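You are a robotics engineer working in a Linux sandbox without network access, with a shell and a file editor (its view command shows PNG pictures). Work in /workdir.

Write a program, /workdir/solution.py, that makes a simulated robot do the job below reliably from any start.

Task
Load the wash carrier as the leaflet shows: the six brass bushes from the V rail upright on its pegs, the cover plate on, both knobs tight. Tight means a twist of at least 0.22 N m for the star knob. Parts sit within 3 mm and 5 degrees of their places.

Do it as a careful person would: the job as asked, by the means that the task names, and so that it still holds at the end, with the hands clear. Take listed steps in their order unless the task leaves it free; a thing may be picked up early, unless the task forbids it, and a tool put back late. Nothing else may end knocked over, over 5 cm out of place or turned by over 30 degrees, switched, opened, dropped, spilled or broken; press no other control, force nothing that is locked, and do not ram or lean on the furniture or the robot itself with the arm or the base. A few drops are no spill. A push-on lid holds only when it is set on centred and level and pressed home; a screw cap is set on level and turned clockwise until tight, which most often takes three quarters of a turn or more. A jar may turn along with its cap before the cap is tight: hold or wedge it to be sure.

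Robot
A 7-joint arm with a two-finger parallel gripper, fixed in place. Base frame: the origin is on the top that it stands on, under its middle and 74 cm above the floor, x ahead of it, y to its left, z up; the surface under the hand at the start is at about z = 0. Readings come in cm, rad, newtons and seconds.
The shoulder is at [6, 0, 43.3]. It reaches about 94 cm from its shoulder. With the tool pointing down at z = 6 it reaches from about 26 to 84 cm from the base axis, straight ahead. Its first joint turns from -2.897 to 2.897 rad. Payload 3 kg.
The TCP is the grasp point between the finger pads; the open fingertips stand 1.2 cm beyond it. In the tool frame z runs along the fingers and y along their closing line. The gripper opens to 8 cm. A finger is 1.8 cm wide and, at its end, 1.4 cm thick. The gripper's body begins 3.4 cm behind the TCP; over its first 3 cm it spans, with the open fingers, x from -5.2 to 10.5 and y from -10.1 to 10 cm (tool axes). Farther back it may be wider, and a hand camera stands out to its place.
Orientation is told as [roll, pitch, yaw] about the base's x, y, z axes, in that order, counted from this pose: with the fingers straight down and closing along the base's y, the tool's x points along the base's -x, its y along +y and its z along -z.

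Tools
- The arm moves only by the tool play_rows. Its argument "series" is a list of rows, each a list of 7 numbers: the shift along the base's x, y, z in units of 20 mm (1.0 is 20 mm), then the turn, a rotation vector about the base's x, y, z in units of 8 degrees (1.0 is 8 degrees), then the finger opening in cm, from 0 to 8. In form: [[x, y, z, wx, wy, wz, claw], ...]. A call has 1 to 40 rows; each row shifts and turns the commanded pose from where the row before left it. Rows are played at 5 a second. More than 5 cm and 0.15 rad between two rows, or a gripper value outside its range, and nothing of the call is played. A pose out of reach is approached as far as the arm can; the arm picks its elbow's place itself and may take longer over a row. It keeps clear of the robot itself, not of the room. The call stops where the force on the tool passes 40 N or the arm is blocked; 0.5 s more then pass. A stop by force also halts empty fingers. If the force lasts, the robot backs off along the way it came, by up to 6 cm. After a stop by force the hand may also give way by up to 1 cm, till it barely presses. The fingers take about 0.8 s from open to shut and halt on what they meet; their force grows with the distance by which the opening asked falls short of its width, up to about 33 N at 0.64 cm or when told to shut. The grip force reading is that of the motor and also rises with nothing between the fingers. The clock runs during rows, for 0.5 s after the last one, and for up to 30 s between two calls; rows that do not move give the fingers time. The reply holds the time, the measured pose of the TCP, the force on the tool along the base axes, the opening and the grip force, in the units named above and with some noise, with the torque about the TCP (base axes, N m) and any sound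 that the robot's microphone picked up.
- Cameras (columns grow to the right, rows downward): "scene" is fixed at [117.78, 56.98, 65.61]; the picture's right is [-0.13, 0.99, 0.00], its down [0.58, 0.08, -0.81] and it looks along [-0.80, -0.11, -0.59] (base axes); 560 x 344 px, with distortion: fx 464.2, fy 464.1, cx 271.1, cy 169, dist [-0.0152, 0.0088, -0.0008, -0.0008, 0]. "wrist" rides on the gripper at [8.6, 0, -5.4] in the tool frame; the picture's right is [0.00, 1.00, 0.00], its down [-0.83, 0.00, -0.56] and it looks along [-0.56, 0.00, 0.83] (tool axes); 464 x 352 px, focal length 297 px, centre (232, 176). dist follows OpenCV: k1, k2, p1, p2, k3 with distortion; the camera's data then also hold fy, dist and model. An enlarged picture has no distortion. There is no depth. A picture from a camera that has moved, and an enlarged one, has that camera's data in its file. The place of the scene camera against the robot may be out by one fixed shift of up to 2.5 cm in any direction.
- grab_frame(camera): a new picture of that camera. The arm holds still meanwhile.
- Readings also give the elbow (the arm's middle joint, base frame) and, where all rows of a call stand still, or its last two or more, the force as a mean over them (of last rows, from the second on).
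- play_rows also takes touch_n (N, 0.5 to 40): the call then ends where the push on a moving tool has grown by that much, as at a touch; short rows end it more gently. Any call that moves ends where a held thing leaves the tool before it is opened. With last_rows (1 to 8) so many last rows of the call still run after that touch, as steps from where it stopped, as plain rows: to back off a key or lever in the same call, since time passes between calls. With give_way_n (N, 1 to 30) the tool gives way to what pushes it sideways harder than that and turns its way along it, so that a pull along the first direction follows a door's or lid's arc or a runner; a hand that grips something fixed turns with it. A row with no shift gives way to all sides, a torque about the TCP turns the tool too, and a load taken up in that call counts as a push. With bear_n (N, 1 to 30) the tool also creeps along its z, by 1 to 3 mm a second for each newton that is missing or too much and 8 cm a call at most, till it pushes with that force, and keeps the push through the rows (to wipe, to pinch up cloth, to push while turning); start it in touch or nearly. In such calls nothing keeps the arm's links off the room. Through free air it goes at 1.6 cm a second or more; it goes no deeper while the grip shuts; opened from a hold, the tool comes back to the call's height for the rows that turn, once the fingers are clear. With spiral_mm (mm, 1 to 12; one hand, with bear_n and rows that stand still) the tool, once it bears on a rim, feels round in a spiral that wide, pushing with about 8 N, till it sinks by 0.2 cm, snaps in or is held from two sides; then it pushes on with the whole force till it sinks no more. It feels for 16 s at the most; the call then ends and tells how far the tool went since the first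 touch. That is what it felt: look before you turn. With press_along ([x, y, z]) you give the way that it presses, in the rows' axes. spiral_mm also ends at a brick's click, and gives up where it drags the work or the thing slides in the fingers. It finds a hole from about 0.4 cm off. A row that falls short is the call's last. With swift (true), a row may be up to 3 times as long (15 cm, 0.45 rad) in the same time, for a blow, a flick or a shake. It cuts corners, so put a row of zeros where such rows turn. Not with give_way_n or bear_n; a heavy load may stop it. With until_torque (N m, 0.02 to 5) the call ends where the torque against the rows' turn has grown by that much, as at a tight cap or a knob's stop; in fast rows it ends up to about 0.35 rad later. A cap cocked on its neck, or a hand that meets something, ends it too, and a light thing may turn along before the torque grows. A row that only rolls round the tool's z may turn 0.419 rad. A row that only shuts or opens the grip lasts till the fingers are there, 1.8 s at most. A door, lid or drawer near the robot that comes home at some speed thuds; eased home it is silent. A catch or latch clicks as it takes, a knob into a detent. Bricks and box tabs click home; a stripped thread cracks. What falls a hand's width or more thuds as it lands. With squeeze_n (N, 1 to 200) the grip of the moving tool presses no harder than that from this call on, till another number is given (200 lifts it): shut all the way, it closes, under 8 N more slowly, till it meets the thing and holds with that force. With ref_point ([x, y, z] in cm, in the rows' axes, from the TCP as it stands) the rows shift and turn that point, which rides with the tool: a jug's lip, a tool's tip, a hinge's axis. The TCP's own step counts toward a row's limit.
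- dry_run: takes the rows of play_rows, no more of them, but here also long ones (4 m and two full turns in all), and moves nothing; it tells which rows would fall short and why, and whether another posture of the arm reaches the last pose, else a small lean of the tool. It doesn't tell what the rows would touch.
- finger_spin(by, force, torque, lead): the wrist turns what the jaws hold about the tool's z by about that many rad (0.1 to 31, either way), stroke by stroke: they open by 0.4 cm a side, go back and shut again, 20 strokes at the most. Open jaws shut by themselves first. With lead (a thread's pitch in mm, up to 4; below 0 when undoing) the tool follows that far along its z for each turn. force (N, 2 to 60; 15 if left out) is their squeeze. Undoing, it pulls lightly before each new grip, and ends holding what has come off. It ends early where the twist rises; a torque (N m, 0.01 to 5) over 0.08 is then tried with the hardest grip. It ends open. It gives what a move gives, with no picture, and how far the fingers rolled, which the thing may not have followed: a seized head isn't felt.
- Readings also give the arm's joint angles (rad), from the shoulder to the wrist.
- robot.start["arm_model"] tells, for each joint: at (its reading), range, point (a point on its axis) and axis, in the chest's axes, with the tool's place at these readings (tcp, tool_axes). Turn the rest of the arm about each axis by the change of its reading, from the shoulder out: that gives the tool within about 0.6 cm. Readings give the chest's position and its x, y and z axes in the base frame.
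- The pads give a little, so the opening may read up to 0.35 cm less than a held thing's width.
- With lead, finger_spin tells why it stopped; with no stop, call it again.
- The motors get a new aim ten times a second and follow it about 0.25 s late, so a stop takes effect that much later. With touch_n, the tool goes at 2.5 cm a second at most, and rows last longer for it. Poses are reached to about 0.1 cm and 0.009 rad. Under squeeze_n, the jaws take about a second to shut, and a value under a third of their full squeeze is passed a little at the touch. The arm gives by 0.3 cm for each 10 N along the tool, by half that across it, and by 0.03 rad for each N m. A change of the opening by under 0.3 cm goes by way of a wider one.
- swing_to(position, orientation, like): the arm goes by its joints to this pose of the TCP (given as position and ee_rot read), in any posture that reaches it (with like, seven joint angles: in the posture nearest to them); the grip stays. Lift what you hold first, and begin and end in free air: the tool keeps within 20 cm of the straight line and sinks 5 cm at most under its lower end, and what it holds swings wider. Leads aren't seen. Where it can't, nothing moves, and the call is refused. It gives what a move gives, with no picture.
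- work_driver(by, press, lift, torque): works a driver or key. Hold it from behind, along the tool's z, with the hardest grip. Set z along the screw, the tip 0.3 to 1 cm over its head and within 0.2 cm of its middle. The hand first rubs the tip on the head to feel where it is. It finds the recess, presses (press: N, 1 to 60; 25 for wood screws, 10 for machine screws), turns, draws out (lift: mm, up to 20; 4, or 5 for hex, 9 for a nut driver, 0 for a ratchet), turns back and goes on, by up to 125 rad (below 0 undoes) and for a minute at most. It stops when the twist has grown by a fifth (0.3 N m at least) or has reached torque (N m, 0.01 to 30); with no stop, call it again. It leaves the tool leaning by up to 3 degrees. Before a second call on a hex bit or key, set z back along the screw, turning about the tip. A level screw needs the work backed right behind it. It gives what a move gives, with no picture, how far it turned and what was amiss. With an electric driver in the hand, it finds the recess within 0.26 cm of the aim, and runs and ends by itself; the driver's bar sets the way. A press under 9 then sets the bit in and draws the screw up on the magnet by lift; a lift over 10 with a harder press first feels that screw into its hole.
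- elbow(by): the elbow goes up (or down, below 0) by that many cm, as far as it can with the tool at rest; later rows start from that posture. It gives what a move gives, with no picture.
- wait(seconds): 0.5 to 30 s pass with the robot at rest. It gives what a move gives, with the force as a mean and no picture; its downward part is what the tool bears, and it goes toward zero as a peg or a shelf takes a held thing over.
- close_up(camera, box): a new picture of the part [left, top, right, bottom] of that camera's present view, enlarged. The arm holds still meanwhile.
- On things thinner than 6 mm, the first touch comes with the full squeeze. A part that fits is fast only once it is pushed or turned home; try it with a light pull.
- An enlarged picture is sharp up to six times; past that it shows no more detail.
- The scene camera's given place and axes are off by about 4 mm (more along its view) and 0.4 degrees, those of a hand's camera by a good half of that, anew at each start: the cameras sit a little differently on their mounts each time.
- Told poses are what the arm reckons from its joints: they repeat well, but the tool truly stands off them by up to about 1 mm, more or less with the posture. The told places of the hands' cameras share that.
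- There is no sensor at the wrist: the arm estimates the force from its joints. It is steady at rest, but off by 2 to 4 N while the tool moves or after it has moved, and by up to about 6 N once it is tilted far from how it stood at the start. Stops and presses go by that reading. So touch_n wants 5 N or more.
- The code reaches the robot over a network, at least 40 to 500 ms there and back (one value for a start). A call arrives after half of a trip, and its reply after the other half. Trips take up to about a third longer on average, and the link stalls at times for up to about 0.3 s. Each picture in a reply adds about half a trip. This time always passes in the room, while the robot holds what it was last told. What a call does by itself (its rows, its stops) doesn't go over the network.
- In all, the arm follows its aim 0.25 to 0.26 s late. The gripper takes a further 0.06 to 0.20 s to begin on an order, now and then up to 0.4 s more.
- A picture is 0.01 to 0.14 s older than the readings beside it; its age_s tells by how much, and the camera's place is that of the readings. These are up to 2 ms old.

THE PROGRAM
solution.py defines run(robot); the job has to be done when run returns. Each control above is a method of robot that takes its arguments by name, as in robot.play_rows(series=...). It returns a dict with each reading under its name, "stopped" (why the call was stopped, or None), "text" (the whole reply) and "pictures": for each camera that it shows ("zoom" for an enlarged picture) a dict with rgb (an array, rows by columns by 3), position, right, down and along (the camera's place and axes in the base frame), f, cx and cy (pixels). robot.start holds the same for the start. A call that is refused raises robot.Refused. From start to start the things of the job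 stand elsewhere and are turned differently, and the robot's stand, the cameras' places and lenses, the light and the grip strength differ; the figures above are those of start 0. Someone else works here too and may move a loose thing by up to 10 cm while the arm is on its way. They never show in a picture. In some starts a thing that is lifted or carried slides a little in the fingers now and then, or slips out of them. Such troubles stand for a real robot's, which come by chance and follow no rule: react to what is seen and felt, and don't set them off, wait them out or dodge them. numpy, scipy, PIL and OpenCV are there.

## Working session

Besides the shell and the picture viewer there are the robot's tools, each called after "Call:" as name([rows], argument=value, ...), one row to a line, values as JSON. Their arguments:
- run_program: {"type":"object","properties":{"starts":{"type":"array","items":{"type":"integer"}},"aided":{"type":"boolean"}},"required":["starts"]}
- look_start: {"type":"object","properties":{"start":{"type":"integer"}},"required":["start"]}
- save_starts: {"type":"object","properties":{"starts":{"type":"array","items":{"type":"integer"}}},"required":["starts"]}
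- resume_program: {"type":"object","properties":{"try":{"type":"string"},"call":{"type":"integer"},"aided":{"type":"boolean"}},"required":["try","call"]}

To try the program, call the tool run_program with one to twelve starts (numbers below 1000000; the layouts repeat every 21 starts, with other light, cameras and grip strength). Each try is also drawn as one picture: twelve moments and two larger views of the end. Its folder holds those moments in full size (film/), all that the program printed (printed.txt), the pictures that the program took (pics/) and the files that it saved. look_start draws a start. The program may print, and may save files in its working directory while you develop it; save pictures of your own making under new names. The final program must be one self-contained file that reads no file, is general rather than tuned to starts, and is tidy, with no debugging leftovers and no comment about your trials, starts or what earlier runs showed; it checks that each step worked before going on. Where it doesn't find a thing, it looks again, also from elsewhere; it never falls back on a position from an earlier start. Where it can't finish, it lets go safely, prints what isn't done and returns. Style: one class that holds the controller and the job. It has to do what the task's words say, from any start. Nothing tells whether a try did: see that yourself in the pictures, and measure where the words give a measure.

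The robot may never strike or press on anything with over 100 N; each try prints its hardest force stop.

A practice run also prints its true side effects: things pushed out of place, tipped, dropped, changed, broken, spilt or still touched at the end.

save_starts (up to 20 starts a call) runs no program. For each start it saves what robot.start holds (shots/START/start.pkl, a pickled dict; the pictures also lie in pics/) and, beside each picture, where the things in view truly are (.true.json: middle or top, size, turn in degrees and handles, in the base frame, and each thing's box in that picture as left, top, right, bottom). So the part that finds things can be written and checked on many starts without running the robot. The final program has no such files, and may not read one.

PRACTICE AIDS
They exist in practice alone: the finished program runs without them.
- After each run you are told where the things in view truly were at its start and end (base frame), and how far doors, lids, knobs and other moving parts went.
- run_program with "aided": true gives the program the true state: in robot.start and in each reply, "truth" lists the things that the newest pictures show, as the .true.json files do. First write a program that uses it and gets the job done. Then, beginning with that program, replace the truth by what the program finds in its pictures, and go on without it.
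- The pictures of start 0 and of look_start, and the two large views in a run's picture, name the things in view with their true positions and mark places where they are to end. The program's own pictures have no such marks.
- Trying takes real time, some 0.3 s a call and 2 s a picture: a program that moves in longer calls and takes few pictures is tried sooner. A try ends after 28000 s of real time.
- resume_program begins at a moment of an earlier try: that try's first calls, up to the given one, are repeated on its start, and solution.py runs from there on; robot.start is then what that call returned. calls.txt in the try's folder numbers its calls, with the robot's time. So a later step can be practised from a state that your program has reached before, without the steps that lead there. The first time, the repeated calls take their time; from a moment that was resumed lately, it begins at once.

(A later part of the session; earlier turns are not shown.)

View /workdir/tmp/scene0.png

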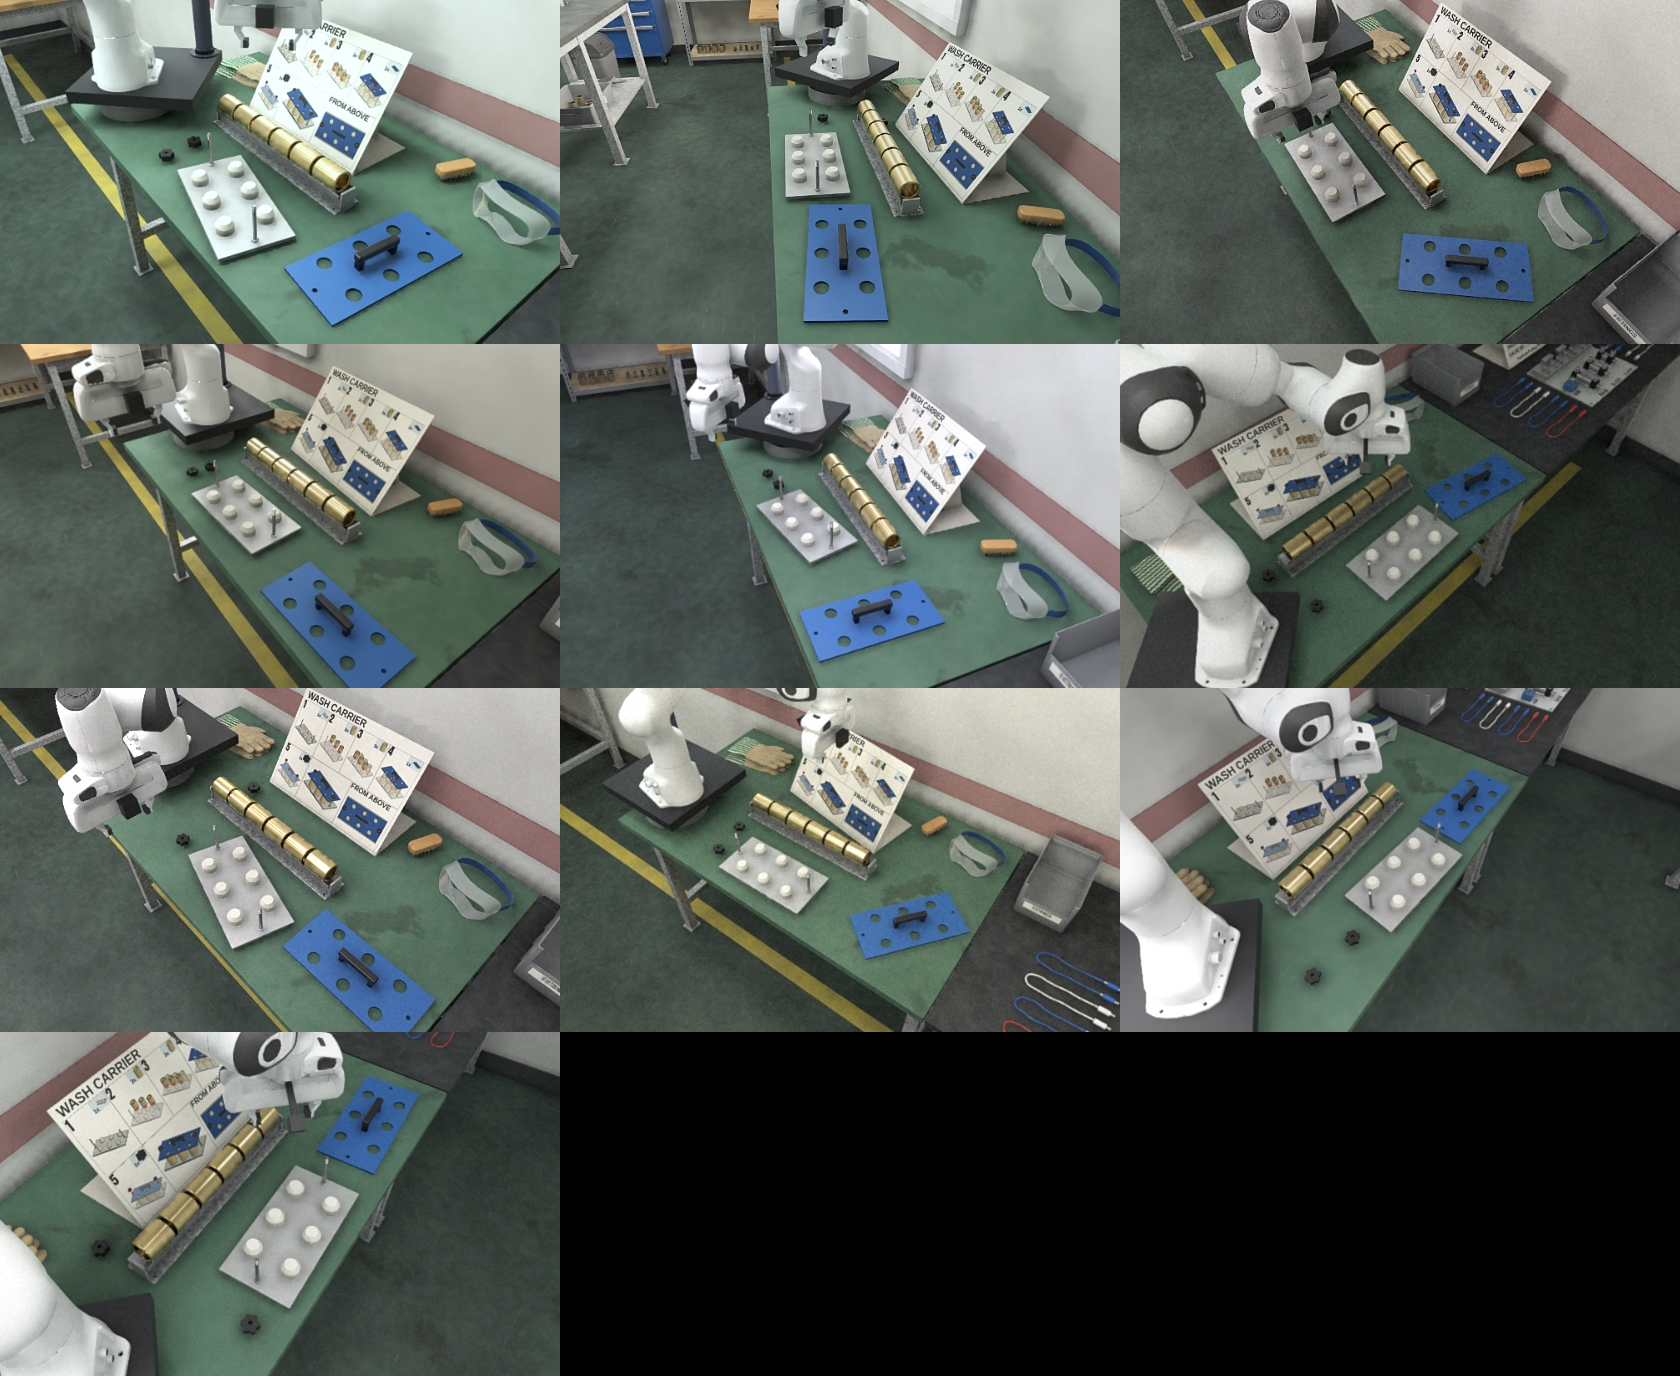

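View /workdir/tmp/scene1.png

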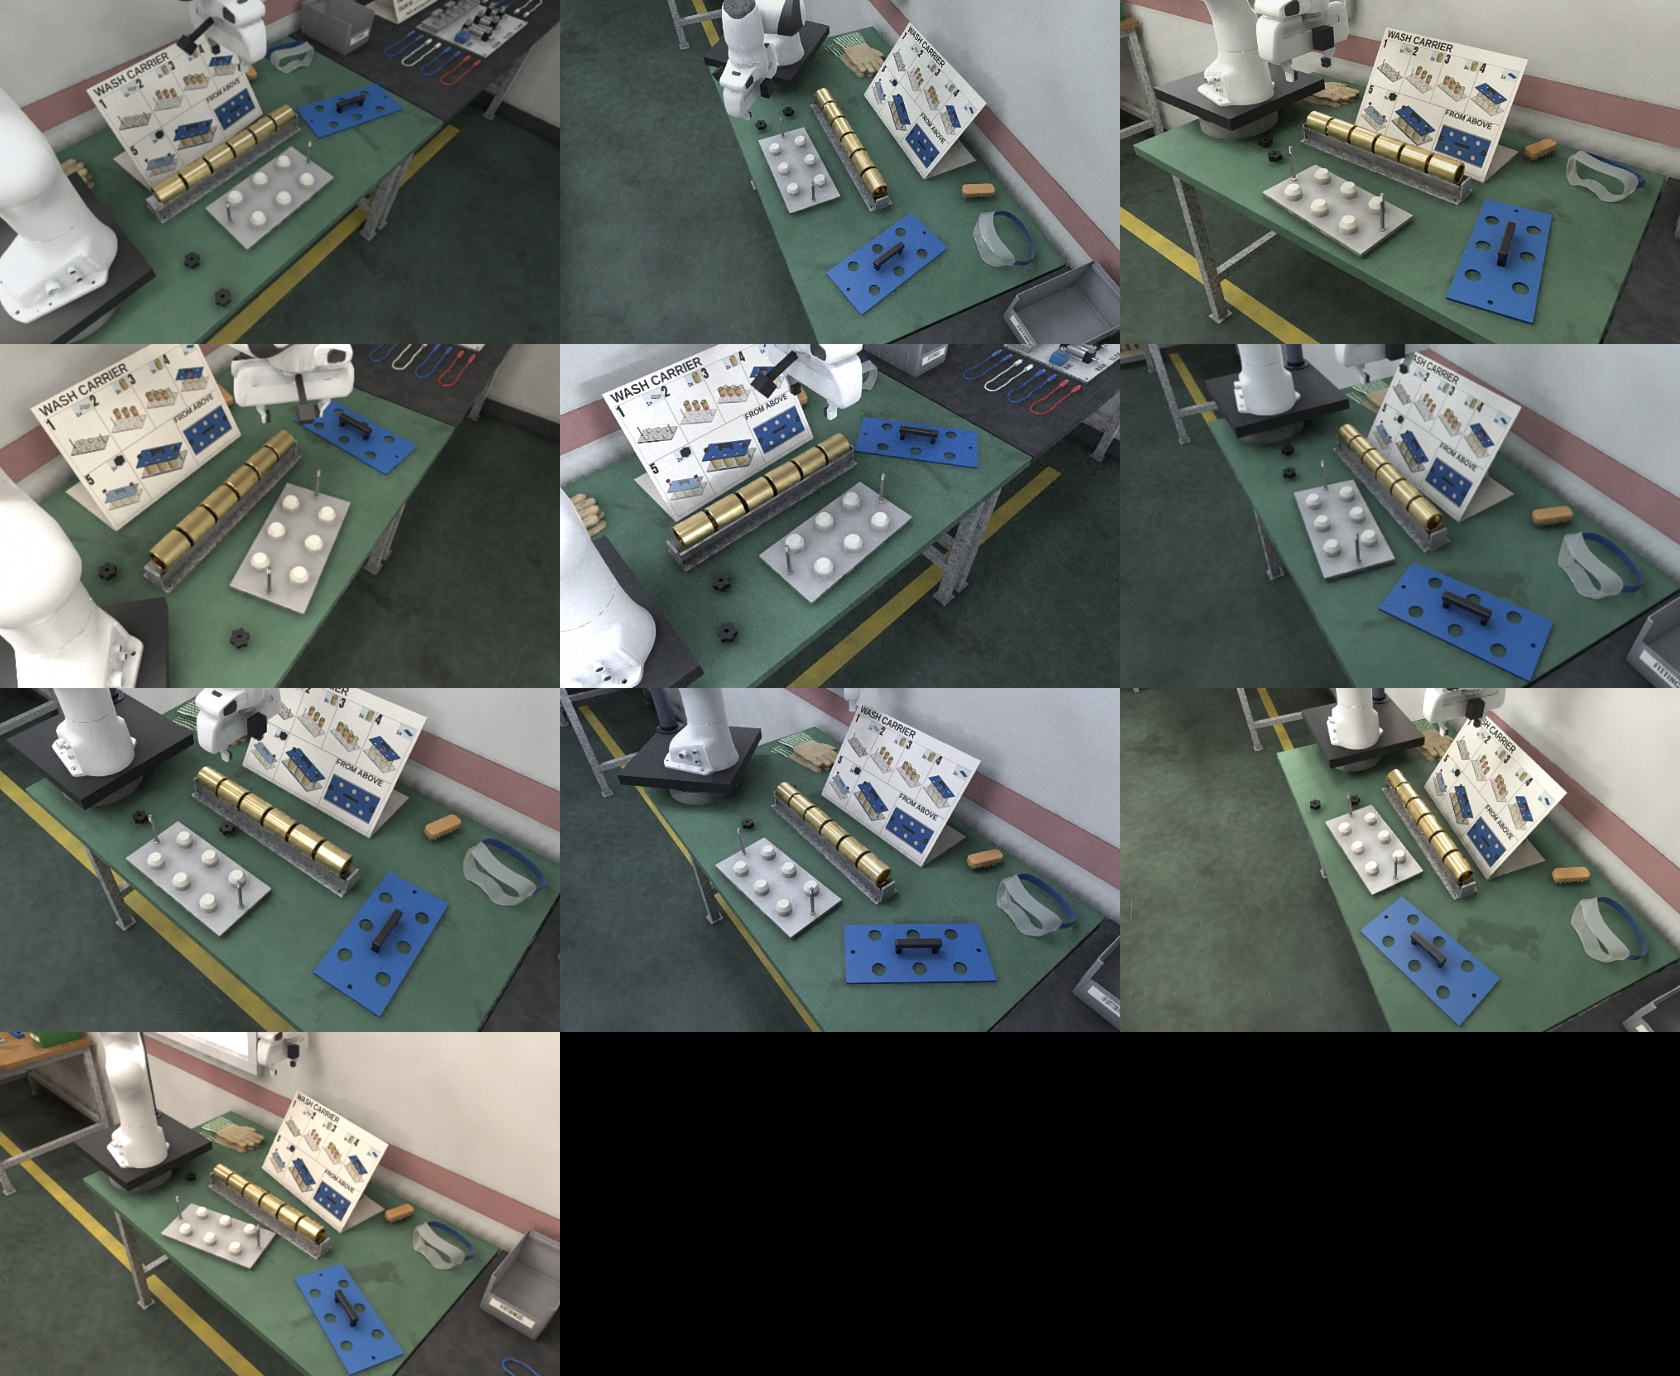

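View /workdir/tmp/wrist0.png

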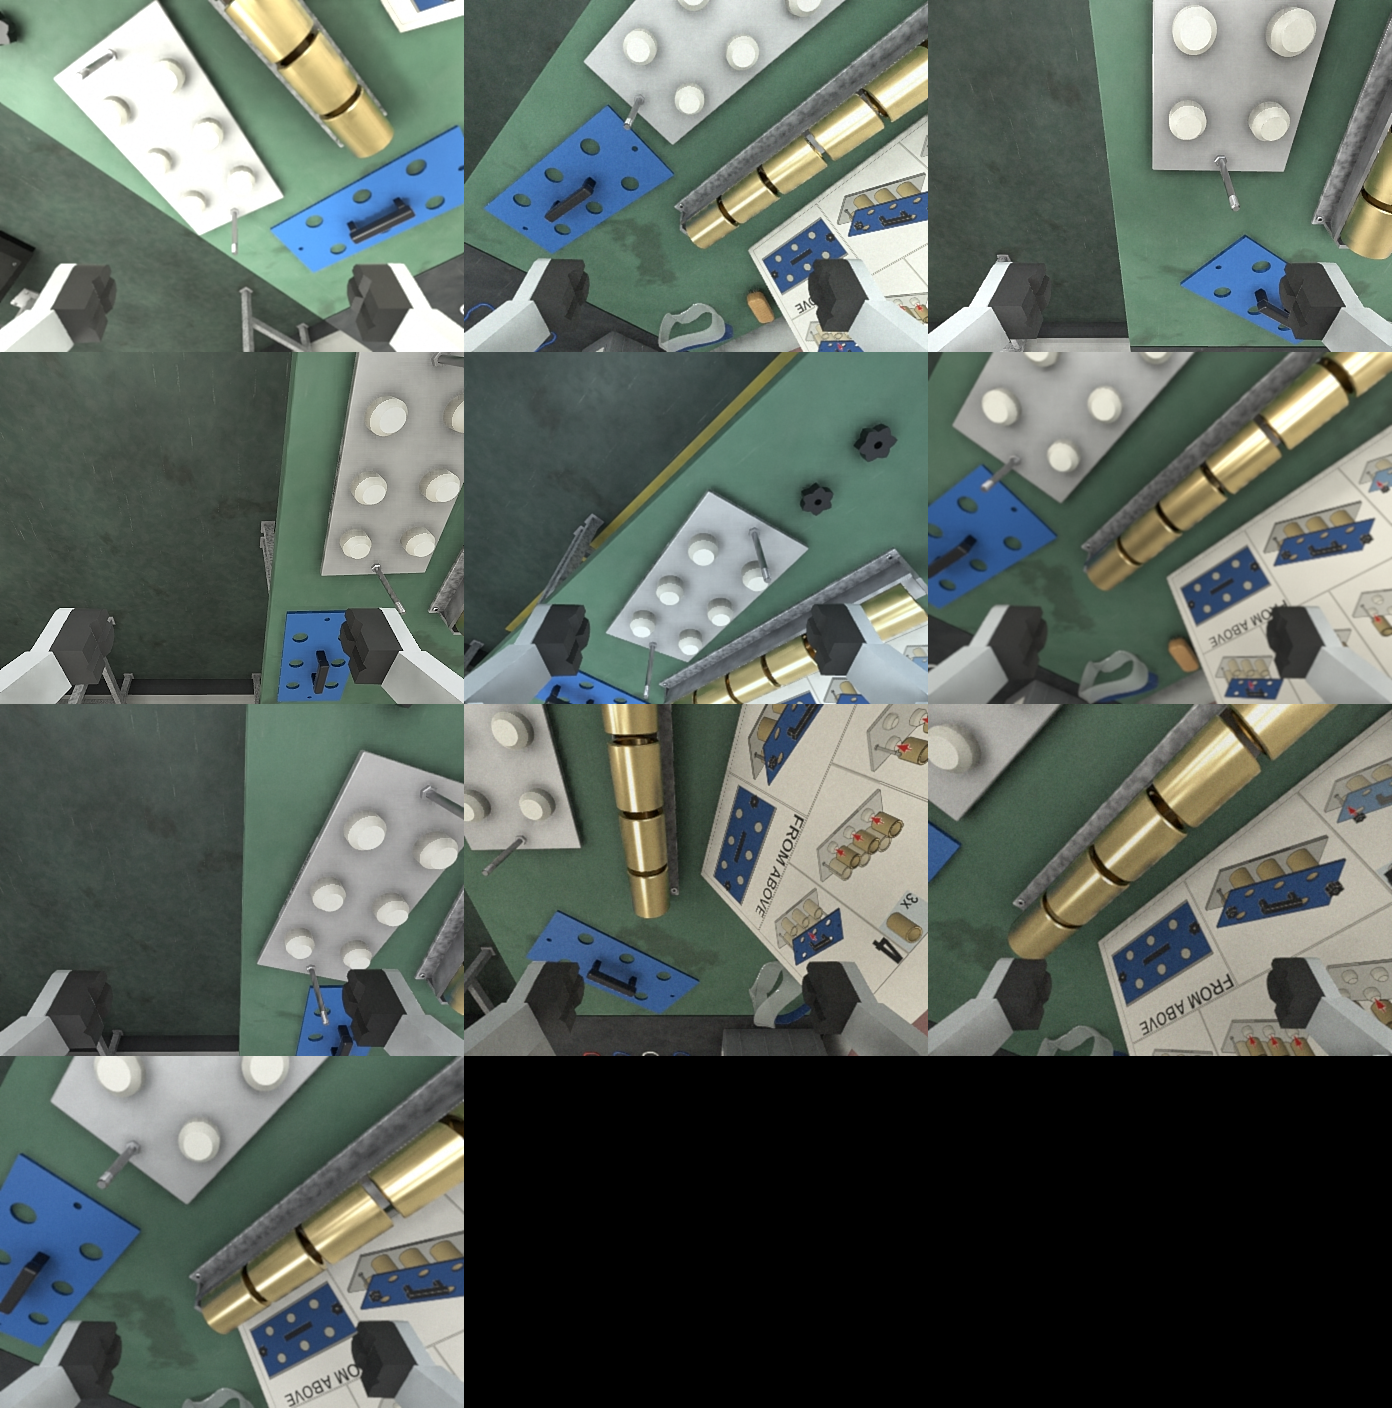

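```bash
cd /workdir; python3 -c "
import json,pickle
for i in range(20):
    d=pickle.load(open(f'shots/{i}/start.pkl','rb'))
    t=json.load(open(f'shots/{i}/pics/000_scene.true.json'))['things']
    print(i,'tcp',d['position'],d['ee_rot'],'cam',d['pictures']['scene']['position'],d['pictures']['scene']['f'],d['pictures']['wrist']['f'], d['chest position'])
    b=[x for x in t if x['name']=='brass bush']
    for x in t:
        if x['name']!='brass bush' or x is b[0] or x is b[-1]: print('    ',x['name'],x['centre'],x['size'],x['yaw'],x['tilt'],x['foot_top_z'])
"
```

```text
0 tcp [31.21, 43.72, 32.35] [0.0, 0.0, 0.0] cam [117.78  56.98  65.61] 464.2 296.7 [-0.01, 0.01, 43.29]
     wash carrier [42.3, 37.1, 5.2] [31.0, 16.0, 10.3] 31.0 0 [0.0, 10.3]
     brass bush [9.9, 31.1, 5.9] [5.3, 5.3, 6.7] 135.0 90 [3.3, 8.6]
     brass bush [36.8, 58.0, 5.9] [5.3, 5.3, 6.7] 135.0 90 [3.3, 8.6]
     blue cover plate [55.2, 67.1, 2.2] [31.0, 14.6, 4.4] 129.0 0 [0.0, 4.4]
     star knob [27.8, 18.0, 1.1] [3.5, 3.5, 2.2] 103.0 0 [0.0, 2.2]
     star knob [21.0, 23.1, 1.1] [3.5, 3.5, 2.2] 85.0 0 [0.0, 2.2]
     leaflet [6.6, 54.9, 13.3] [42.0, 19.3, 26.5] 45.0 0 [0.0, 26.5]
1 tcp [27.51, -46.29, 34.56] [0.0, 0.0, 0.0] cam [  78.19 -109.95   58.6 ] 372.6 296.7 [0.0, -0.01, 43.3]
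     wash carrier [23.4, -43.7, 5.2] [31.0, 16.0, 10.3] -48.0 0 [0.0, 10.3]
     brass bush [24.0, -17.0, 5.9] [5.3, 5.3, 6.7] 45.0 90 [3.3, 8.6]
     brass bush [50.9, -43.8, 5.9] [5.3, 5.3, 6.7] 45.0 90 [3.3, 8.6]
     blue cover plate [49.0, -66.7, 2.2] [31.0, 14.6, 4.4] -53.0 0 [0.0, 4.4]
     star knob [27.2, -11.6, 1.1] [3.5, 3.5, 2.2] 55.0 0 [0.0, 2.2]
     star knob [9.6, -21.7, 1.1] [3.5, 3.5, 2.2] -121.0 0 [0.0, 2.2]
2 tcp [51.65, -19.7, 26.12] [0.0, 0.0, 0.0] cam [112.79 -36.94  93.98] 409.9 296.7 [-0.0, 0.01, 43.3]
     wash carrier [47.4, -12.6, 5.2] [31.0, 16.0, 10.3] -1.0 0 [0.0, 10.3]
     brass bush [29.0, 5.0, 5.9] [5.3, 5.3, 6.7] 90.0 90 [3.3, 8.6]
     brass bush [67.0, 5.0, 5.9] [5.3, 5.3, 6.7] 90.0 90 [3.3, 8.6]
     blue cover plate [90.4, 0.0, 2.2] [31.0, 14.6, 4.4] -129.0 0 [0.0, 4.4]
     star knob [27.4, -4.5, 1.1] [3.5, 3.5, 2.2] 132.0 0 [0.0, 2.2]
3 tcp [38.91, -33.37, 30.04] [0.0, 0.0, 0.0] cam [119.41 -52.26  69.54] 384.7 296.7 [-0.01, -0.02, 43.29]
     wash carrier [47.0, -12.0, 5.2] [31.0, 16.0, 10.3] 2.0 0 [0.0, 10.3]
     brass bush [29.0, 5.0, 5.9] [5.3, 5.3, 6.7] 90.0 90 [3.3, 8.6]
     brass bush [67.0, 5.0, 5.9] [5.3, 5.3, 6.7] 90.0 90 [3.3, 8.6]
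     blue cover plate [87.9, -15.8, 2.2] [31.0, 14.6, 4.4] -178.0 0 [0.0, 4.4]
     star knob [21.7, -15.2, 1.1] [3.5, 3.5, 2.2] 77.0 0 [0.0, 2.2]
     star knob [22.6, -9.2, 1.1] [3.5, 3.5, 2.2] -5.0 0 [0.0, 2.2]
4 tcp [1.17, -42.66, 26.49] [-0.002, 0.0, 0.0] cam [  74.14 -138.81   86.17] 464.2 296.7 [-0.0, 0.0, 43.33]
     wash carrier [25.8, -42.7, 5.2] [31.0, 16.0, 10.3] -32.0 0 [0.0, 10.3]
     brass bush [24.0, -17.0, 5.9] [5.3, 5.3, 6.7] 45.0 90 [3.3, 8.6]
     brass bush [50.9, -43.8, 5.9] [5.3, 5.3, 6.7] 45.0 90 [3.3, 8.6]
     blue cover plate [55.5, -68.0, 2.2] [31.0, 14.6, 4.4] -136.0 0 [0.0, 4.4]
     star knob [2.8, -23.9, 1.1] [3.5, 3.5, 2.2] -74.0 0 [0.0, 2.2]
     star knob [9.5, -28.6, 1.1] [3.5, 3.5, 2.2] 127.0 0 [0.0, 2.2]
5 tcp [37.85, -30.34, 33.34] [0.0, 0.0, 0.0] cam [-41.29 -34.69 113.5 ] 464.2 296.7 [0.01, -0.01, 43.31]
     wash carrier [33.9, -39.7, 5.2] [31.0, 16.0, 10.3] 136.0 0 [0.0, 10.3]
     brass bush [31.1, -9.9, 5.9] [5.3, 5.3, 6.7] 45.0 90 [3.3, 8.6]
     brass bush [58.0, -36.8, 5.9] [5.3, 5.3, 6.7] 45.0 90 [3.3, 8.6]
     blue cover plate [59.6, -63.7, 2.2] [31.0, 14.6, 4.4] 123.0 0 [0.0, 4.4]
     star knob [24.6, -2.1, 1.1] [3.5, 3.5, 2.2] 13.0 0 [0.0, 2.2]
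     star knob [15.4, -16.5, 1.1] [3.5, 3.5, 2.2] 79.0 0 [0.0, 2.2]
     leaflet [58.8, -7.1, 13.3] [42.0, 19.3, 26.5] -47.0 0 [0.0, 26.5]
6 tcp [40.79, -28.14, 25.63] [0.0, 0.0, 0.0] cam [107.37 -46.06  87.54] 417.6 296.7 [-0.01, -0.01, 43.29]
     wash carrier [55.1, -12.3, 5.2] [31.0, 16.0, 10.3] -16.0 0 [0.0, 10.3]
     brass bush [29.0, 5.0, 5.9] [5.3, 5.3, 6.7] 90.0 90 [3.3, 8.6]
     brass bush [67.0, 5.0, 5.9] [5.3, 5.3, 6.7] 90.0 90 [3.3, 8.6]
     blue cover plate [90.0, -7.5, 2.2] [31.0, 14.6, 4.4] 1.0 0 [0.0, 4.4]
     star knob [32.7, -13.6, 1.1] [3.5, 3.5, 2.2] -165.0 0 [0.0, 2.2]
     star knob [29.6, 14.9, 1.1] [3.5, 3.5, 2.2] 111.0 0 [0.0, 2.2]
7 tcp [51.76, 21.28, 33.53] [0.0, 0.0, 0.0] cam [115.88 -66.1  113.37] 464.2 296.7 [0.0, -0.0, 43.3]
     wash carrier [48.1, -3.4, 5.2] [31.0, 16.0, 10.3] 1.0 0 [0.0, 10.3]
     brass bush [29.0, 15.0, 5.9] [5.3, 5.3, 6.7] 90.0 90 [3.3, 8.6]
     brass bush [67.0, 15.0, 5.9] [5.3, 5.3, 6.7] 90.0 90 [3.3, 8.6]
     blue cover plate [91.2, 5.4, 2.2] [31.0, 14.6, 4.4] -128.0 0 [0.0, 4.4]
     star knob [25.8, 5.1, 1.1] [3.5, 3.5, 2.2] 165.0 0 [0.0, 2.2]
     star knob [27.5, -6.4, 1.1] [3.5, 3.5, 2.2] 154.0 0 [0.0, 2.2]
     leaflet [49.7, 35.7, 13.3] [42.0, 19.3, 26.5] -11.0 0 [0.0, 26.5]
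8 tcp [33.56, -35.05, 24.51] [0.0, 0.0, 0.0] cam [-32.22 -36.68  83.89] 365.4 296.7 [-0.0, 0.01, 43.29]
     wash carrier [21.2, -49.1, 5.2] [31.0, 16.0, 10.3] -50.0 0 [0.0, 10.3]
     brass bush [20.5, -20.5, 5.9] [5.3, 5.3, 6.7] 45.0 90 [3.3, 8.6]
     brass bush [47.4, -47.4, 5.9] [5.3, 5.3, 6.7] 45.0 90 [3.3, 8.6]
     blue cover plate [45.1, -73.8, 2.2] [31.0, 14.6, 4.4] -49.0 0 [0.0, 4.4]
     star knob [5.2, -32.9, 1.1] [3.5, 3.5, 2.2] 40.0 0 [0.0, 2.2]
     star knob [-2.5, -23.1, 1.1] [3.5, 3.5, 2.2] 162.0 0 [0.0, 2.2]
     leaflet [47.9, -21.9, 13.3] [42.0, 19.3, 26.5] -45.0 0 [0.0, 26.5]
9 tcp [36.42, -40.64, 25.45] [0.0, 0.0, 0.002] cam [-22.74 -26.71  84.01] 464.2 296.7 [-0.01, 0.0, 43.29]
     wash carrier [27.3, -41.2, 5.2] [31.0, 16.0, 10.3] -43.0 0 [0.0, 10.3]
     brass bush [27.6, -13.4, 5.9] [5.3, 5.3, 6.7] 45.0 90 [3.3, 8.6]
     brass bush [54.4, -40.3, 5.9] [5.3, 5.3, 6.7] 45.0 90 [3.3, 8.6]
     blue cover plate [54.9, -67.8, 2.2] [31.0, 14.6, 4.4] 138.0 0 [0.0, 4.4]
     star knob [9.0, -28.9, 1.1] [3.5, 3.5, 2.2] -171.0 0 [0.0, 2.2]
     star knob [30.8, -2.1, 1.1] [3.5, 3.5, 2.2] -98.0 0 [0.0, 2.2]
     leaflet [55.7, -18.9, 13.3] [42.0, 19.3, 26.5] -45.0 0 [0.0, 26.5]
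10 tcp [50.29, 3.85, 34.06] [0.0, 0.0, 0.0] cam [  9.65 -53.63  80.03] 372.9 296.7 [0.01, -0.01, 43.3]
     wash carrier [49.3, -10.4, 5.2] [31.0, 16.0, 10.3] 1.0 0 [0.0, 10.3]
     brass bush [29.0, 5.0, 5.9] [5.3, 5.3, 6.7] 90.0 90 [3.3, 8.6]
     brass bush [67.0, 5.0, 5.9] [5.3, 5.3, 6.7] 90.0 90 [3.3, 8.6]
     blue cover plate [90.5, -2.8, 2.2] [31.0, 14.6, 4.4] -18.0 0 [0.0, 4.4]
     star knob [22.7, -23.8, 1.1] [3.5, 3.5, 2.2] -63.0 0 [0.0, 2.2]
     star knob [23.0, -12.3, 1.1] [3.5, 3.5, 2.2] 52.0 0 [0.0, 2.2]
     leaflet [46.9, 22.0, 13.3] [42.0, 19.3, 26.5] 6.0 0 [0.0, 26.5]
11 tcp [21.93, -45.93, 30.72] [0.0, 0.0, 0.0] cam [  73.54 -119.47  113.82] 464.2 296.7 [-0.01, 0.0, 43.31]
     wash carrier [29.3, -40.0, 5.2] [31.0, 16.0, 10.3] -45.0 0 [0.0, 10.3]
     brass bush [27.6, -13.4, 5.9] [5.3, 5.3, 6.7] 45.0 90 [3.3, 8.6]
     brass bush [54.4, -40.3, 5.9] [5.3, 5.3, 6.7] 45.0 90 [3.3, 8.6]
     blue cover plate [65.2, -59.8, 2.2] [31.0, 14.6, 4.4] -120.0 0 [0.0, 4.4]
     star knob [16.1, -18.9, 1.1] [3.5, 3.5, 2.2] 20.0 0 [0.0, 2.2]
     star knob [10.3, -28.2, 1.1] [3.5, 3.5, 2.2] -95.0 0 [0.0, 2.2]
12 tcp [46.36, -14.43, 31.04] [0.0, 0.0, 0.0] cam [109.75 -73.7   62.6 ] 464.2 296.7 [0.0, -0.0, 43.33]
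     wash carrier [51.1, -15.1, 5.2] [31.0, 16.0, 10.3] -5.0 0 [0.0, 10.3]
     brass bush [29.0, 5.0, 5.9] [5.3, 5.3, 6.7] 90.0 90 [3.3, 8.6]
     brass bush [67.0, 5.0, 5.9] [5.3, 5.3, 6.7] 90.0 90 [3.3, 8.6]
     blue cover plate [87.2, -6.6, 2.2] [31.0, 14.6, 4.4] 104.0 0 [0.0, 4.4]
     star knob [25.6, -9.2, 1.1] [3.5, 3.5, 2.2] -151.0 0 [0.0, 2.2]
     star knob [17.9, -5.6, 1.1] [3.5, 3.5, 2.2] 4.0 0 [0.0, 2.2]
     leaflet [52.5, 23.5, 13.3] [42.0, 19.3, 26.5] -3.0 0 [0.0, 26.5]
13 tcp [37.0, -39.28, 29.37] [0.002, 0.001, 0.0] cam [-26.21 -25.41  79.36] 445.4 296.7 [-0.01, -0.01, 43.29]
     wash carrier [29.1, -39.4, 5.2] [31.0, 16.0, 10.3] -33.0 0 [0.0, 10.3]
     brass bush [27.6, -13.4, 5.9] [5.3, 5.3, 6.7] 45.0 90 [3.3, 8.6]
     brass bush [54.4, -40.3, 5.9] [5.3, 5.3, 6.7] 45.0 90 [3.3, 8.6]
     blue cover plate [62.7, -62.6, 2.2] [31.0, 14.6, 4.4] 37.0 0 [0.0, 4.4]
     star knob [27.6, -0.2, 1.1] [3.5, 3.5, 2.2] 60.0 0 [0.0, 2.2]
     star knob [8.8, -25.0, 1.1] [3.5, 3.5, 2.2] -141.0 0 [0.0, 2.2]
     leaflet [60.0, -10.3, 13.3] [42.0, 19.3, 26.5] -49.0 0 [0.0, 26.5]
14 tcp [52.28, 3.64, 32.77] [0.0, 0.0, 0.0] cam [  9.13 -49.06  79.44] 460.9 296.7 [0.01, -0.0, 43.31]
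     wash carrier [52.7, -3.0, 5.2] [31.0, 16.0, 10.3] 3.0 0 [0.0, 10.3]
     brass bush [29.0, 15.0, 5.9] [5.3, 5.3, 6.7] 90.0 90 [3.3, 8.6]
     brass bush [67.0, 15.0, 5.9] [5.3, 5.3, 6.7] 90.0 90 [3.3, 8.6]
     blue cover plate [90.3, 7.2, 2.2] [31.0, 14.6, 4.4] 126.0 0 [0.0, 4.4]
     star knob [27.4, 3.5, 1.1] [3.5, 3.5, 2.2] -2.0 0 [0.0, 2.2]
     star knob [22.2, -6.5, 1.1] [3.5, 3.5, 2.2] -39.0 0 [0.0, 2.2]
     leaflet [49.4, 35.2, 13.3] [42.0, 19.3, 26.5] 3.0 0 [0.0, 26.5]
15 tcp [52.1, 12.98, 34.67] [0.0, 0.002, 0.0] cam [132.95 -31.71  76.13] 464.2 296.7 [-0.0, -0.0, 43.29]
     wash carrier [55.0, -1.1, 5.2] [31.0, 16.0, 10.3] 171.0 0 [0.0, 10.3]
     brass bush [29.0, 15.0, 5.9] [5.3, 5.3, 6.7] 90.0 90 [3.3, 8.6]
     brass bush [67.0, 15.0, 5.9] [5.3, 5.3, 6.7] 90.0 90 [3.3, 8.6]
     blue cover plate [90.8, 8.7, 2.2] [31.0, 14.6, 4.4] -151.0 0 [0.0, 4.4]
     star knob [29.9, -4.4, 1.1] [3.5, 3.5, 2.2] -76.0 0 [0.0, 2.2]
     star knob [19.1, -0.8, 1.1] [3.5, 3.5, 2.2] -96.0 0 [0.0, 2.2]
     leaflet [46.3, 31.8, 13.3] [42.0, 19.3, 26.5] 5.0 0 [0.0, 26.5]
16 tcp [42.62, 12.95, 25.3] [0.0, -0.002, -0.002] cam [ 98.64 -44.01  85.14] 464.2 296.7 [0.01, -0.01, 43.31]
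     wash carrier [44.5, -5.5, 5.2] [31.0, 16.0, 10.3] 0.0 0 [0.0, 10.3]
     brass bush [29.0, 15.0, 5.9] [5.3, 5.3, 6.7] 90.0 90 [3.3, 8.6]
     brass bush [67.0, 15.0, 5.9] [5.3, 5.3, 6.7] 90.0 90 [3.3, 8.6]
     blue cover plate [84.9, 9.4, 2.2] [31.0, 14.6, 4.4] 95.0 0 [0.0, 4.4]
     star knob [39.9, 8.6, 1.1] [3.5, 3.5, 2.2] -131.0 0 [0.0, 2.2]
     star knob [21.1, -3.2, 1.1] [3.5, 3.5, 2.2] 39.0 0 [0.0, 2.2]
     leaflet [45.9, 39.2, 13.3] [42.0, 19.3, 26.5] 1.0 0 [0.0, 26.5]
17 tcp [47.55, 9.52, 27.68] [0.0, 0.0, 0.0] cam [  57.57 -107.45   78.32] 411.3 296.7 [0.01, -0.0, 43.3]
     wash carrier [33.9, -40.0, 5.2] [31.0, 16.0, 10.3] -39.0 0 [0.0, 10.3]
     brass bush [31.1, -9.9, 5.9] [5.3, 5.3, 6.7] 45.0 90 [3.3, 8.6]
     brass bush [58.0, -36.8, 5.9] [5.3, 5.3, 6.7] 45.0 90 [3.3, 8.6]
     blue cover plate [68.6, -55.1, 2.2] [31.0, 14.6, 4.4] -171.0 0 [0.0, 4.4]
     star knob [20.6, -19.1, 1.1] [3.5, 3.5, 2.2] -60.0 0 [0.0, 2.2]
     leaflet [61.2, -7.5, 13.3] [42.0, 19.3, 26.5] -42.0 0 [0.0, 26.5]
     work gloves [32.0, 23.2, 1.3] [27.0, 16.1, 2.6] -37.0 0 [0.0, 2.6]
18 tcp [46.75, 13.03, 33.58] [0.0, -0.002, -0.001] cam [114.21 -36.41  82.58] 372.2 296.7 [-0.01, -0.01, 43.32]
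     wash carrier [46.7, -11.5, 5.2] [31.0, 16.0, 10.3] 6.0 0 [0.0, 10.3]
     brass bush [29.0, 5.0, 5.9] [5.3, 5.3, 6.7] 90.0 90 [3.3, 8.6]
     brass bush [67.0, 5.0, 5.9] [5.3, 5.3, 6.7] 90.0 90 [3.3, 8.6]
     blue cover plate [82.9, -12.2, 2.2] [31.0, 14.6, 4.4] 21.0 0 [0.0, 4.4]
     star knob [26.5, -9.4, 1.1] [3.5, 3.5, 2.2] 14.0 0 [0.0, 2.2]
     star knob [23.5, -21.6, 1.1] [3.5, 3.5, 2.2] -134.0 0 [0.0, 2.2]
     leaflet [49.8, 23.4, 13.3] [42.0, 19.3, 26.5] -3.0 0 [0.0, 26.5]
19 tcp [28.94, 42.78, 35.2] [0.0, 0.0, 0.0] cam [129.65 -62.85  98.43] 464.2 296.7 [-0.01, 0.0, 43.31]
     wash carrier [44.9, -1.8, 5.2] [31.0, 16.0, 10.3] -163.0 0 [0.0, 10.3]
     brass bush [29.0, 15.0, 5.9] [5.3, 5.3, 6.7] 90.0 90 [3.3, 8.6]
     brass bush [67.0, 15.0, 5.9] [5.3, 5.3, 6.7] 90.0 90 [3.3, 8.6]
     blue cover plate [89.9, 2.1, 2.2] [31.0, 14.6, 4.4] 156.0 0 [0.0, 4.4]
     star knob [41.8, 21.1, 1.1] [3.5, 3.5, 2.2] -162.0 0 [0.0, 2.2]
     star knob [16.4, 10.0, 1.1] [3.5, 3.5, 2.2] 16.0 0 [0.0, 2.2]
     leaflet [51.4, 37.9, 13.3] [42.0, 19.3, 26.5] -10.0 0 [0.0, 26.5]
     work gloves [6.2, 39.1, 1.3] [27.0, 16.1, 2.6] 8.0 0 [0.0, 2.6]
```

```bash
cd /workdir; cat > solution.py <<'E'
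import numpy as np
from PIL import Image
def run(robot):
    print([m for m in dir(robot) if not m.startswith('_')])
    tr=robot.start['truth']
    print(type(tr), str(tr)[:300])
    for name,box in [('leaf',[235,25,410,185]),('leafa',[250,30,340,110]),('leafb',[320,35,410,115]),('leafc',[235,85,325,165]),('leafd',[310,100,400,180]),('car',[140,140,300,260]),('knob',[125,125,185,170]),('cover',[310,190,450,330]),('rail',[290,130,370,215])]:
        r=robot.close_up(camera='scene',box=box)
        p=r['pictures']['zoom']
        print(name,r['text'],{k:(v if k!='rgb' else v.shape) for k,v in p.items()})
        Image.fromarray(p['rgb']).save(name+'.png')
E
```

```text
(no output)
```

Call:
run_program(starts=[12], aided=true)

```text
start 12: the program ran to its end; ended at 2 s after 9 calls; force stops 0; side effects: none; picture: runs/003_start12/film.png
truly, at the start (base frame, cm): wash carrier middle [51.1, -15.1, 5.2], turned -5.0 degrees; brass bush middle [29.0, 5.0, 5.9], turned 90.0 degrees; brass bush middle [36.6, 5.0, 5.9], turned 90.0 degrees; brass bush middle [44.2, 5.0, 5.9], turned 90.0 degrees; brass bush middle [51.8, 5.0, 5.9], turned 90.0 degrees; brass bush middle [59.4, 5.0, 5.9], turned 90.0 degrees; brass bush middle [67.0, 5.0, 5.9], turned 90.0 degrees; blue cover plate middle [87.2, -6.6, 2.2], turned 104.0 degrees; star knob middle [25.6, -9.2, 1.1], turned -151.0 degrees; star knob middle [17.9, -5.6, 1.1], turned 4.0 degrees; leaflet middle [52.5, 23.5, 13.3], turned -3.0 degrees
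truly, at the end (base frame, cm): wash carrier middle [51.1, -15.1, 5.2], turned -5.0 degrees; brass bush middle [29.0, 5.0, 5.9], turned 90.0 degrees; brass bush middle [36.6, 5.0, 5.9], turned 90.0 degrees; brass bush middle [44.2, 5.0, 5.9], turned 90.0 degrees; brass bush middle [51.8, 5.0, 5.9], turned 90.0 degrees; brass bush middle [59.4, 5.0, 5.9], turned 90.0 degrees; brass bush middle [67.0, 5.0, 5.9], turned 90.0 degrees; blue cover plate middle [87.2, -6.6, 2.2], turned 104.0 degrees; star knob middle [25.6, -9.2, 1.1], turned -151.0 degrees; star knob middle [17.9, -5.6, 1.1], turned 4.0 degrees; leaflet middle [52.5, 23.5, 13.3], turned -3.0 degrees
69.3, 'cy': 309.1, 'age_s': 0.129, 'rgb': (344, 560, 3)}
leafa 4.29 times; it has an f, cx and cy of its own {'position': array([109.75, -73.7 ,  62.6 ]), 'right': array([0.8135, 0.5815, 0.    ]), 'down': array([ 0.3108, -0.4348, -0.8452]), 'along': array([-0.4915,  0.6876, -0.5345]), 'f': 1989.5, 'cx': 177.0, 'cy': 596.6, 'age_s': 0.105, 'rgb': (344, 560, 3)}
leafb 4.28 times; it has an f, cx and cy of its own {'position': array([109.75, -73.7 ,  62.6 ]), 'right': array([0.8135, 0.5815, 0.    ]), 'down': array([ 0.3108, -0.4348, -0.8452]), 'along': array([-0.4915,  0.6876, -0.5345]), 'f': 1987.5, 'cx': -123.0, 'cy': 575.0, 'age_s': 0.118, 'rgb': (344, 560, 3)}
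leafc 4.29 times; it has an f, cx and cy of its own {'position': array([109.75, -73.7 ,  62.6 ]), 'right': array([0.8135, 0.5815, 0.    ]), 'down': array([ 0.3108, -0.4348, -0.8452]), 'along': array([-0.4915,  0.6876, -0.5345]), 'f': 1991.6, 'cx': 241.5, 'cy': 360.6, 'age_s': 0.125, 'rgb': (344, 560, 3)}
leafd 4.29 times; it has an f, cx and cy of its own {'position': array([109.75, -73.7 ,  62.6 ]), 'right': array([0.8135, 0.5815, 0.    ]), 'down': array([ 0.3108, -0.4348, -0.8452]), 'along': array([-0.4915,  0.6876, -0.5345]), 'f': 1991.6, 'cx': -80.6, 'cy': 296.2, 'age_s': 0.118, 'rgb': (344, 560, 3)}
car 2.86 times; it has an f, cx and cy of its own {'position': array([109.75, -73.7 ,  62.6 ]), 'right': array([0.8135, 0.5815, 0.    ]), 'down': array([ 0.3108, -0.4348, -0.8452]), 'along': array([-0.4915,  0.6876, -0.5345]), 'f': 1326.8, 'cx': 426.1, 'cy': 82.9, 'age_s': 0.131, 'rgb': (344, 560, 3)}
knob 7.62 times; it has an f, cx and cy of its own {'position': array([109.75, -73.7 ,  62.6 ]), 'right': array([0.8135, 0.5815, 0.    ]), 'down': array([ 0.3108, -0.4348, -0.8452]), 'along': array([-0.4915,  0.6876, -0.5345]), 'f': 3536.6, 'cx': 1164.9, 'cy': 335.3, 'age_s': 0.107, 'rgb': (344, 560, 3)}
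cover 2.44 times; it has an f, cx and cy of its own {'position': array([109.75, -73.7 ,  62.6 ]), 'right': array([0.8135, 0.5815, 0.    ]), 'down': array([ 0.3108, -0.4348, -0.8452]), 'along': array([-0.4915,  0.6876, -0.5345]), 'f': 1131.7, 'cx': 13.3, 'cy': -51.2, 'age_s': 0.106, 'rgb': (344, 560, 3)}
rail 4.04 times; it has an f, cx and cy of its own {'position': array([109.75, -73.7 ,  62.6 ]), 'right': array([0.8135, 0.5815, 0.    ]), 'down': array([ 0.3108, -0.4348, -0.8452]), 'along': array([-0.4915,  0.6876, -0.5345]), 'f': 1873.3, 'cx': 41.8, 'cy': 157.5, 'age_s': 0.113, 'rgb': (344, 560, 3)}
```

```bash
cd /workdir; ls -R runs/003_start12 | head -80; head -c 1500 runs/003_start12/printed.txt; cat runs/003_start12/calls.txt
cat > mont.py <<'E'
import sys
from PIL import Image, ImageDraw
def mont(files,out,cols=3,scale=1,label=True):
    ims=[Image.open(f).convert('RGB') for f in files]
    ims=[im.resize((int(im.width*scale),int(im.height*scale)),Image.LANCZOS) for im in ims]
    w=max(i.width for i in ims);h=max(i.height for i in ims)
    M=Image.new('RGB',(w*min(cols,len(ims)),h*((len(ims)+cols-1)//cols)))
    for i,im in enumerate(ims):
        if label: ImageDraw.Draw(im).text((3,3),'/'.join(files[i].split('/')[-3:]).replace('pics/',''),fill=(255,255,0))
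        M.paste(im,((i%cols)*w,(i//cols)*h))
    M.save(out)
if __name__=='__main__':
    mont(sys.argv[4:],sys.argv[1],int(sys.argv[2]),float(sys.argv[3]))
E
python3 mont.py tmp/m.png 3 1 runs/003_start12/pics/*zoom*.png
```

```text
runs/003_start12:
calls.txt
car.png
cover.png
film
film.png
knob.png
leaf.png
leafa.png
leafb.png
leafc.png
leafd.png
pics
printed.txt
rail.png
solution.py

runs/003_start12/film:
00_0s.png
01_0s.png
02_0s.png
03_0s.png
04_0s.png
05_0s.png
06_2s.png
07_2s.png
08_2s.png
09_2s.png
10_2s.png
11_2s.png

runs/003_start12/pics:
000_scene.json
000_scene.png
000_wrist.json
000_wrist.png
001_zoom.json
001_zoom.png
002_zoom.json
002_zoom.png
003_zoom.json
003_zoom.png
004_zoom.json
004_zoom.png
005_zoom.json
005_zoom.png
006_zoom.json
006_zoom.png
007_zoom.json
007_zoom.png
008_zoom.json
008_zoom.png
009_zoom.json
009_zoom.png
['Refused', 'start']
<class 'list'> [{'name': 'wash carrier', 'centre': [51.1, -15.1, 5.2], 'size': [31.0, 16.0, 10.3], 'yaw': -5.0, 'tilt': 0, 'foot_top_z': [0.0, 10.3]}, {'name': 'brass bush', 'centre': [29.0, 5.0, 5.9], 'size': [5.3, 5.3, 6.7], 'yaw': 90.0, 'tilt': 90, 'foot_top_z': [3.3, 8.6]}, {'name': 'brass bush', 'centre': [36
leaf 2.14 times; it has an f, cx and cy of its own {'position': array([109.75, -73.7 ,  62.6 ]), 'right': array([0.8135, 0.5815, 0.    ]), 'down': array([ 0.3108, -0.4348, -0.8452]), 'along': array([-0.4915,  0.6876, -0.5345]), 'f': 994.2, 'cx': 169.3, 'cy': 309.1, 'age_s': 0.129, 'rgb': (344, 560, 3)}
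leafa 4.29 times; it has an f, cx and cy of its own {'position': array([109.75, -73.7 ,  62.6 ]), 'right': array([0.8135, 0.5815, 0.    ]), 'down': array([ 0.3108, -0.4348, -0.8452]), 'along': array([-0.4915,  0.6876, -0.5345]), 'f': 1989.5, 'cx': 177.0, 'cy': 596.6, 'age_s': 0.105, 'rgb': (344, 560, 3)}
leafb 4.28 times; it has an f, cx and cy of its own {'position': array([109.75, -73.7 ,  62.6 ]), 'right': array([0.8135, 0.5815, 0.    ]), 'down': array([ 0.3108, -0.4348, -0.8452]), 'along': array([-0.4915,  0.6876, -0.5345]), 'f': 1987.5, 'cx': -123.0, 'cy': 575.0, 'age_s': 0.118, 'rgb': (344, 560, 3)}
leafc 4.29 times; it has an f, cx and cy of its own {'position': array([109.75, -73.7 ,  62.6 ]), 'right': array([0.8135, 0.5815, 0.    ]), 'down': array([ 0.3108, -0.4348, -0.8452]), 'along': array([-0.4915,  0.6876, -0.5345]), 'f': 1991.6, 'cx'1 0.0 s close_up
2 0.2 s close_up
3 0.4 s close_up
4 0.7 s close_up
5 0.8 s close_up
6 1.0 s close_up
7 1.2 s close_up
8 1.4 s close_up
9 1.7 s close_up
```

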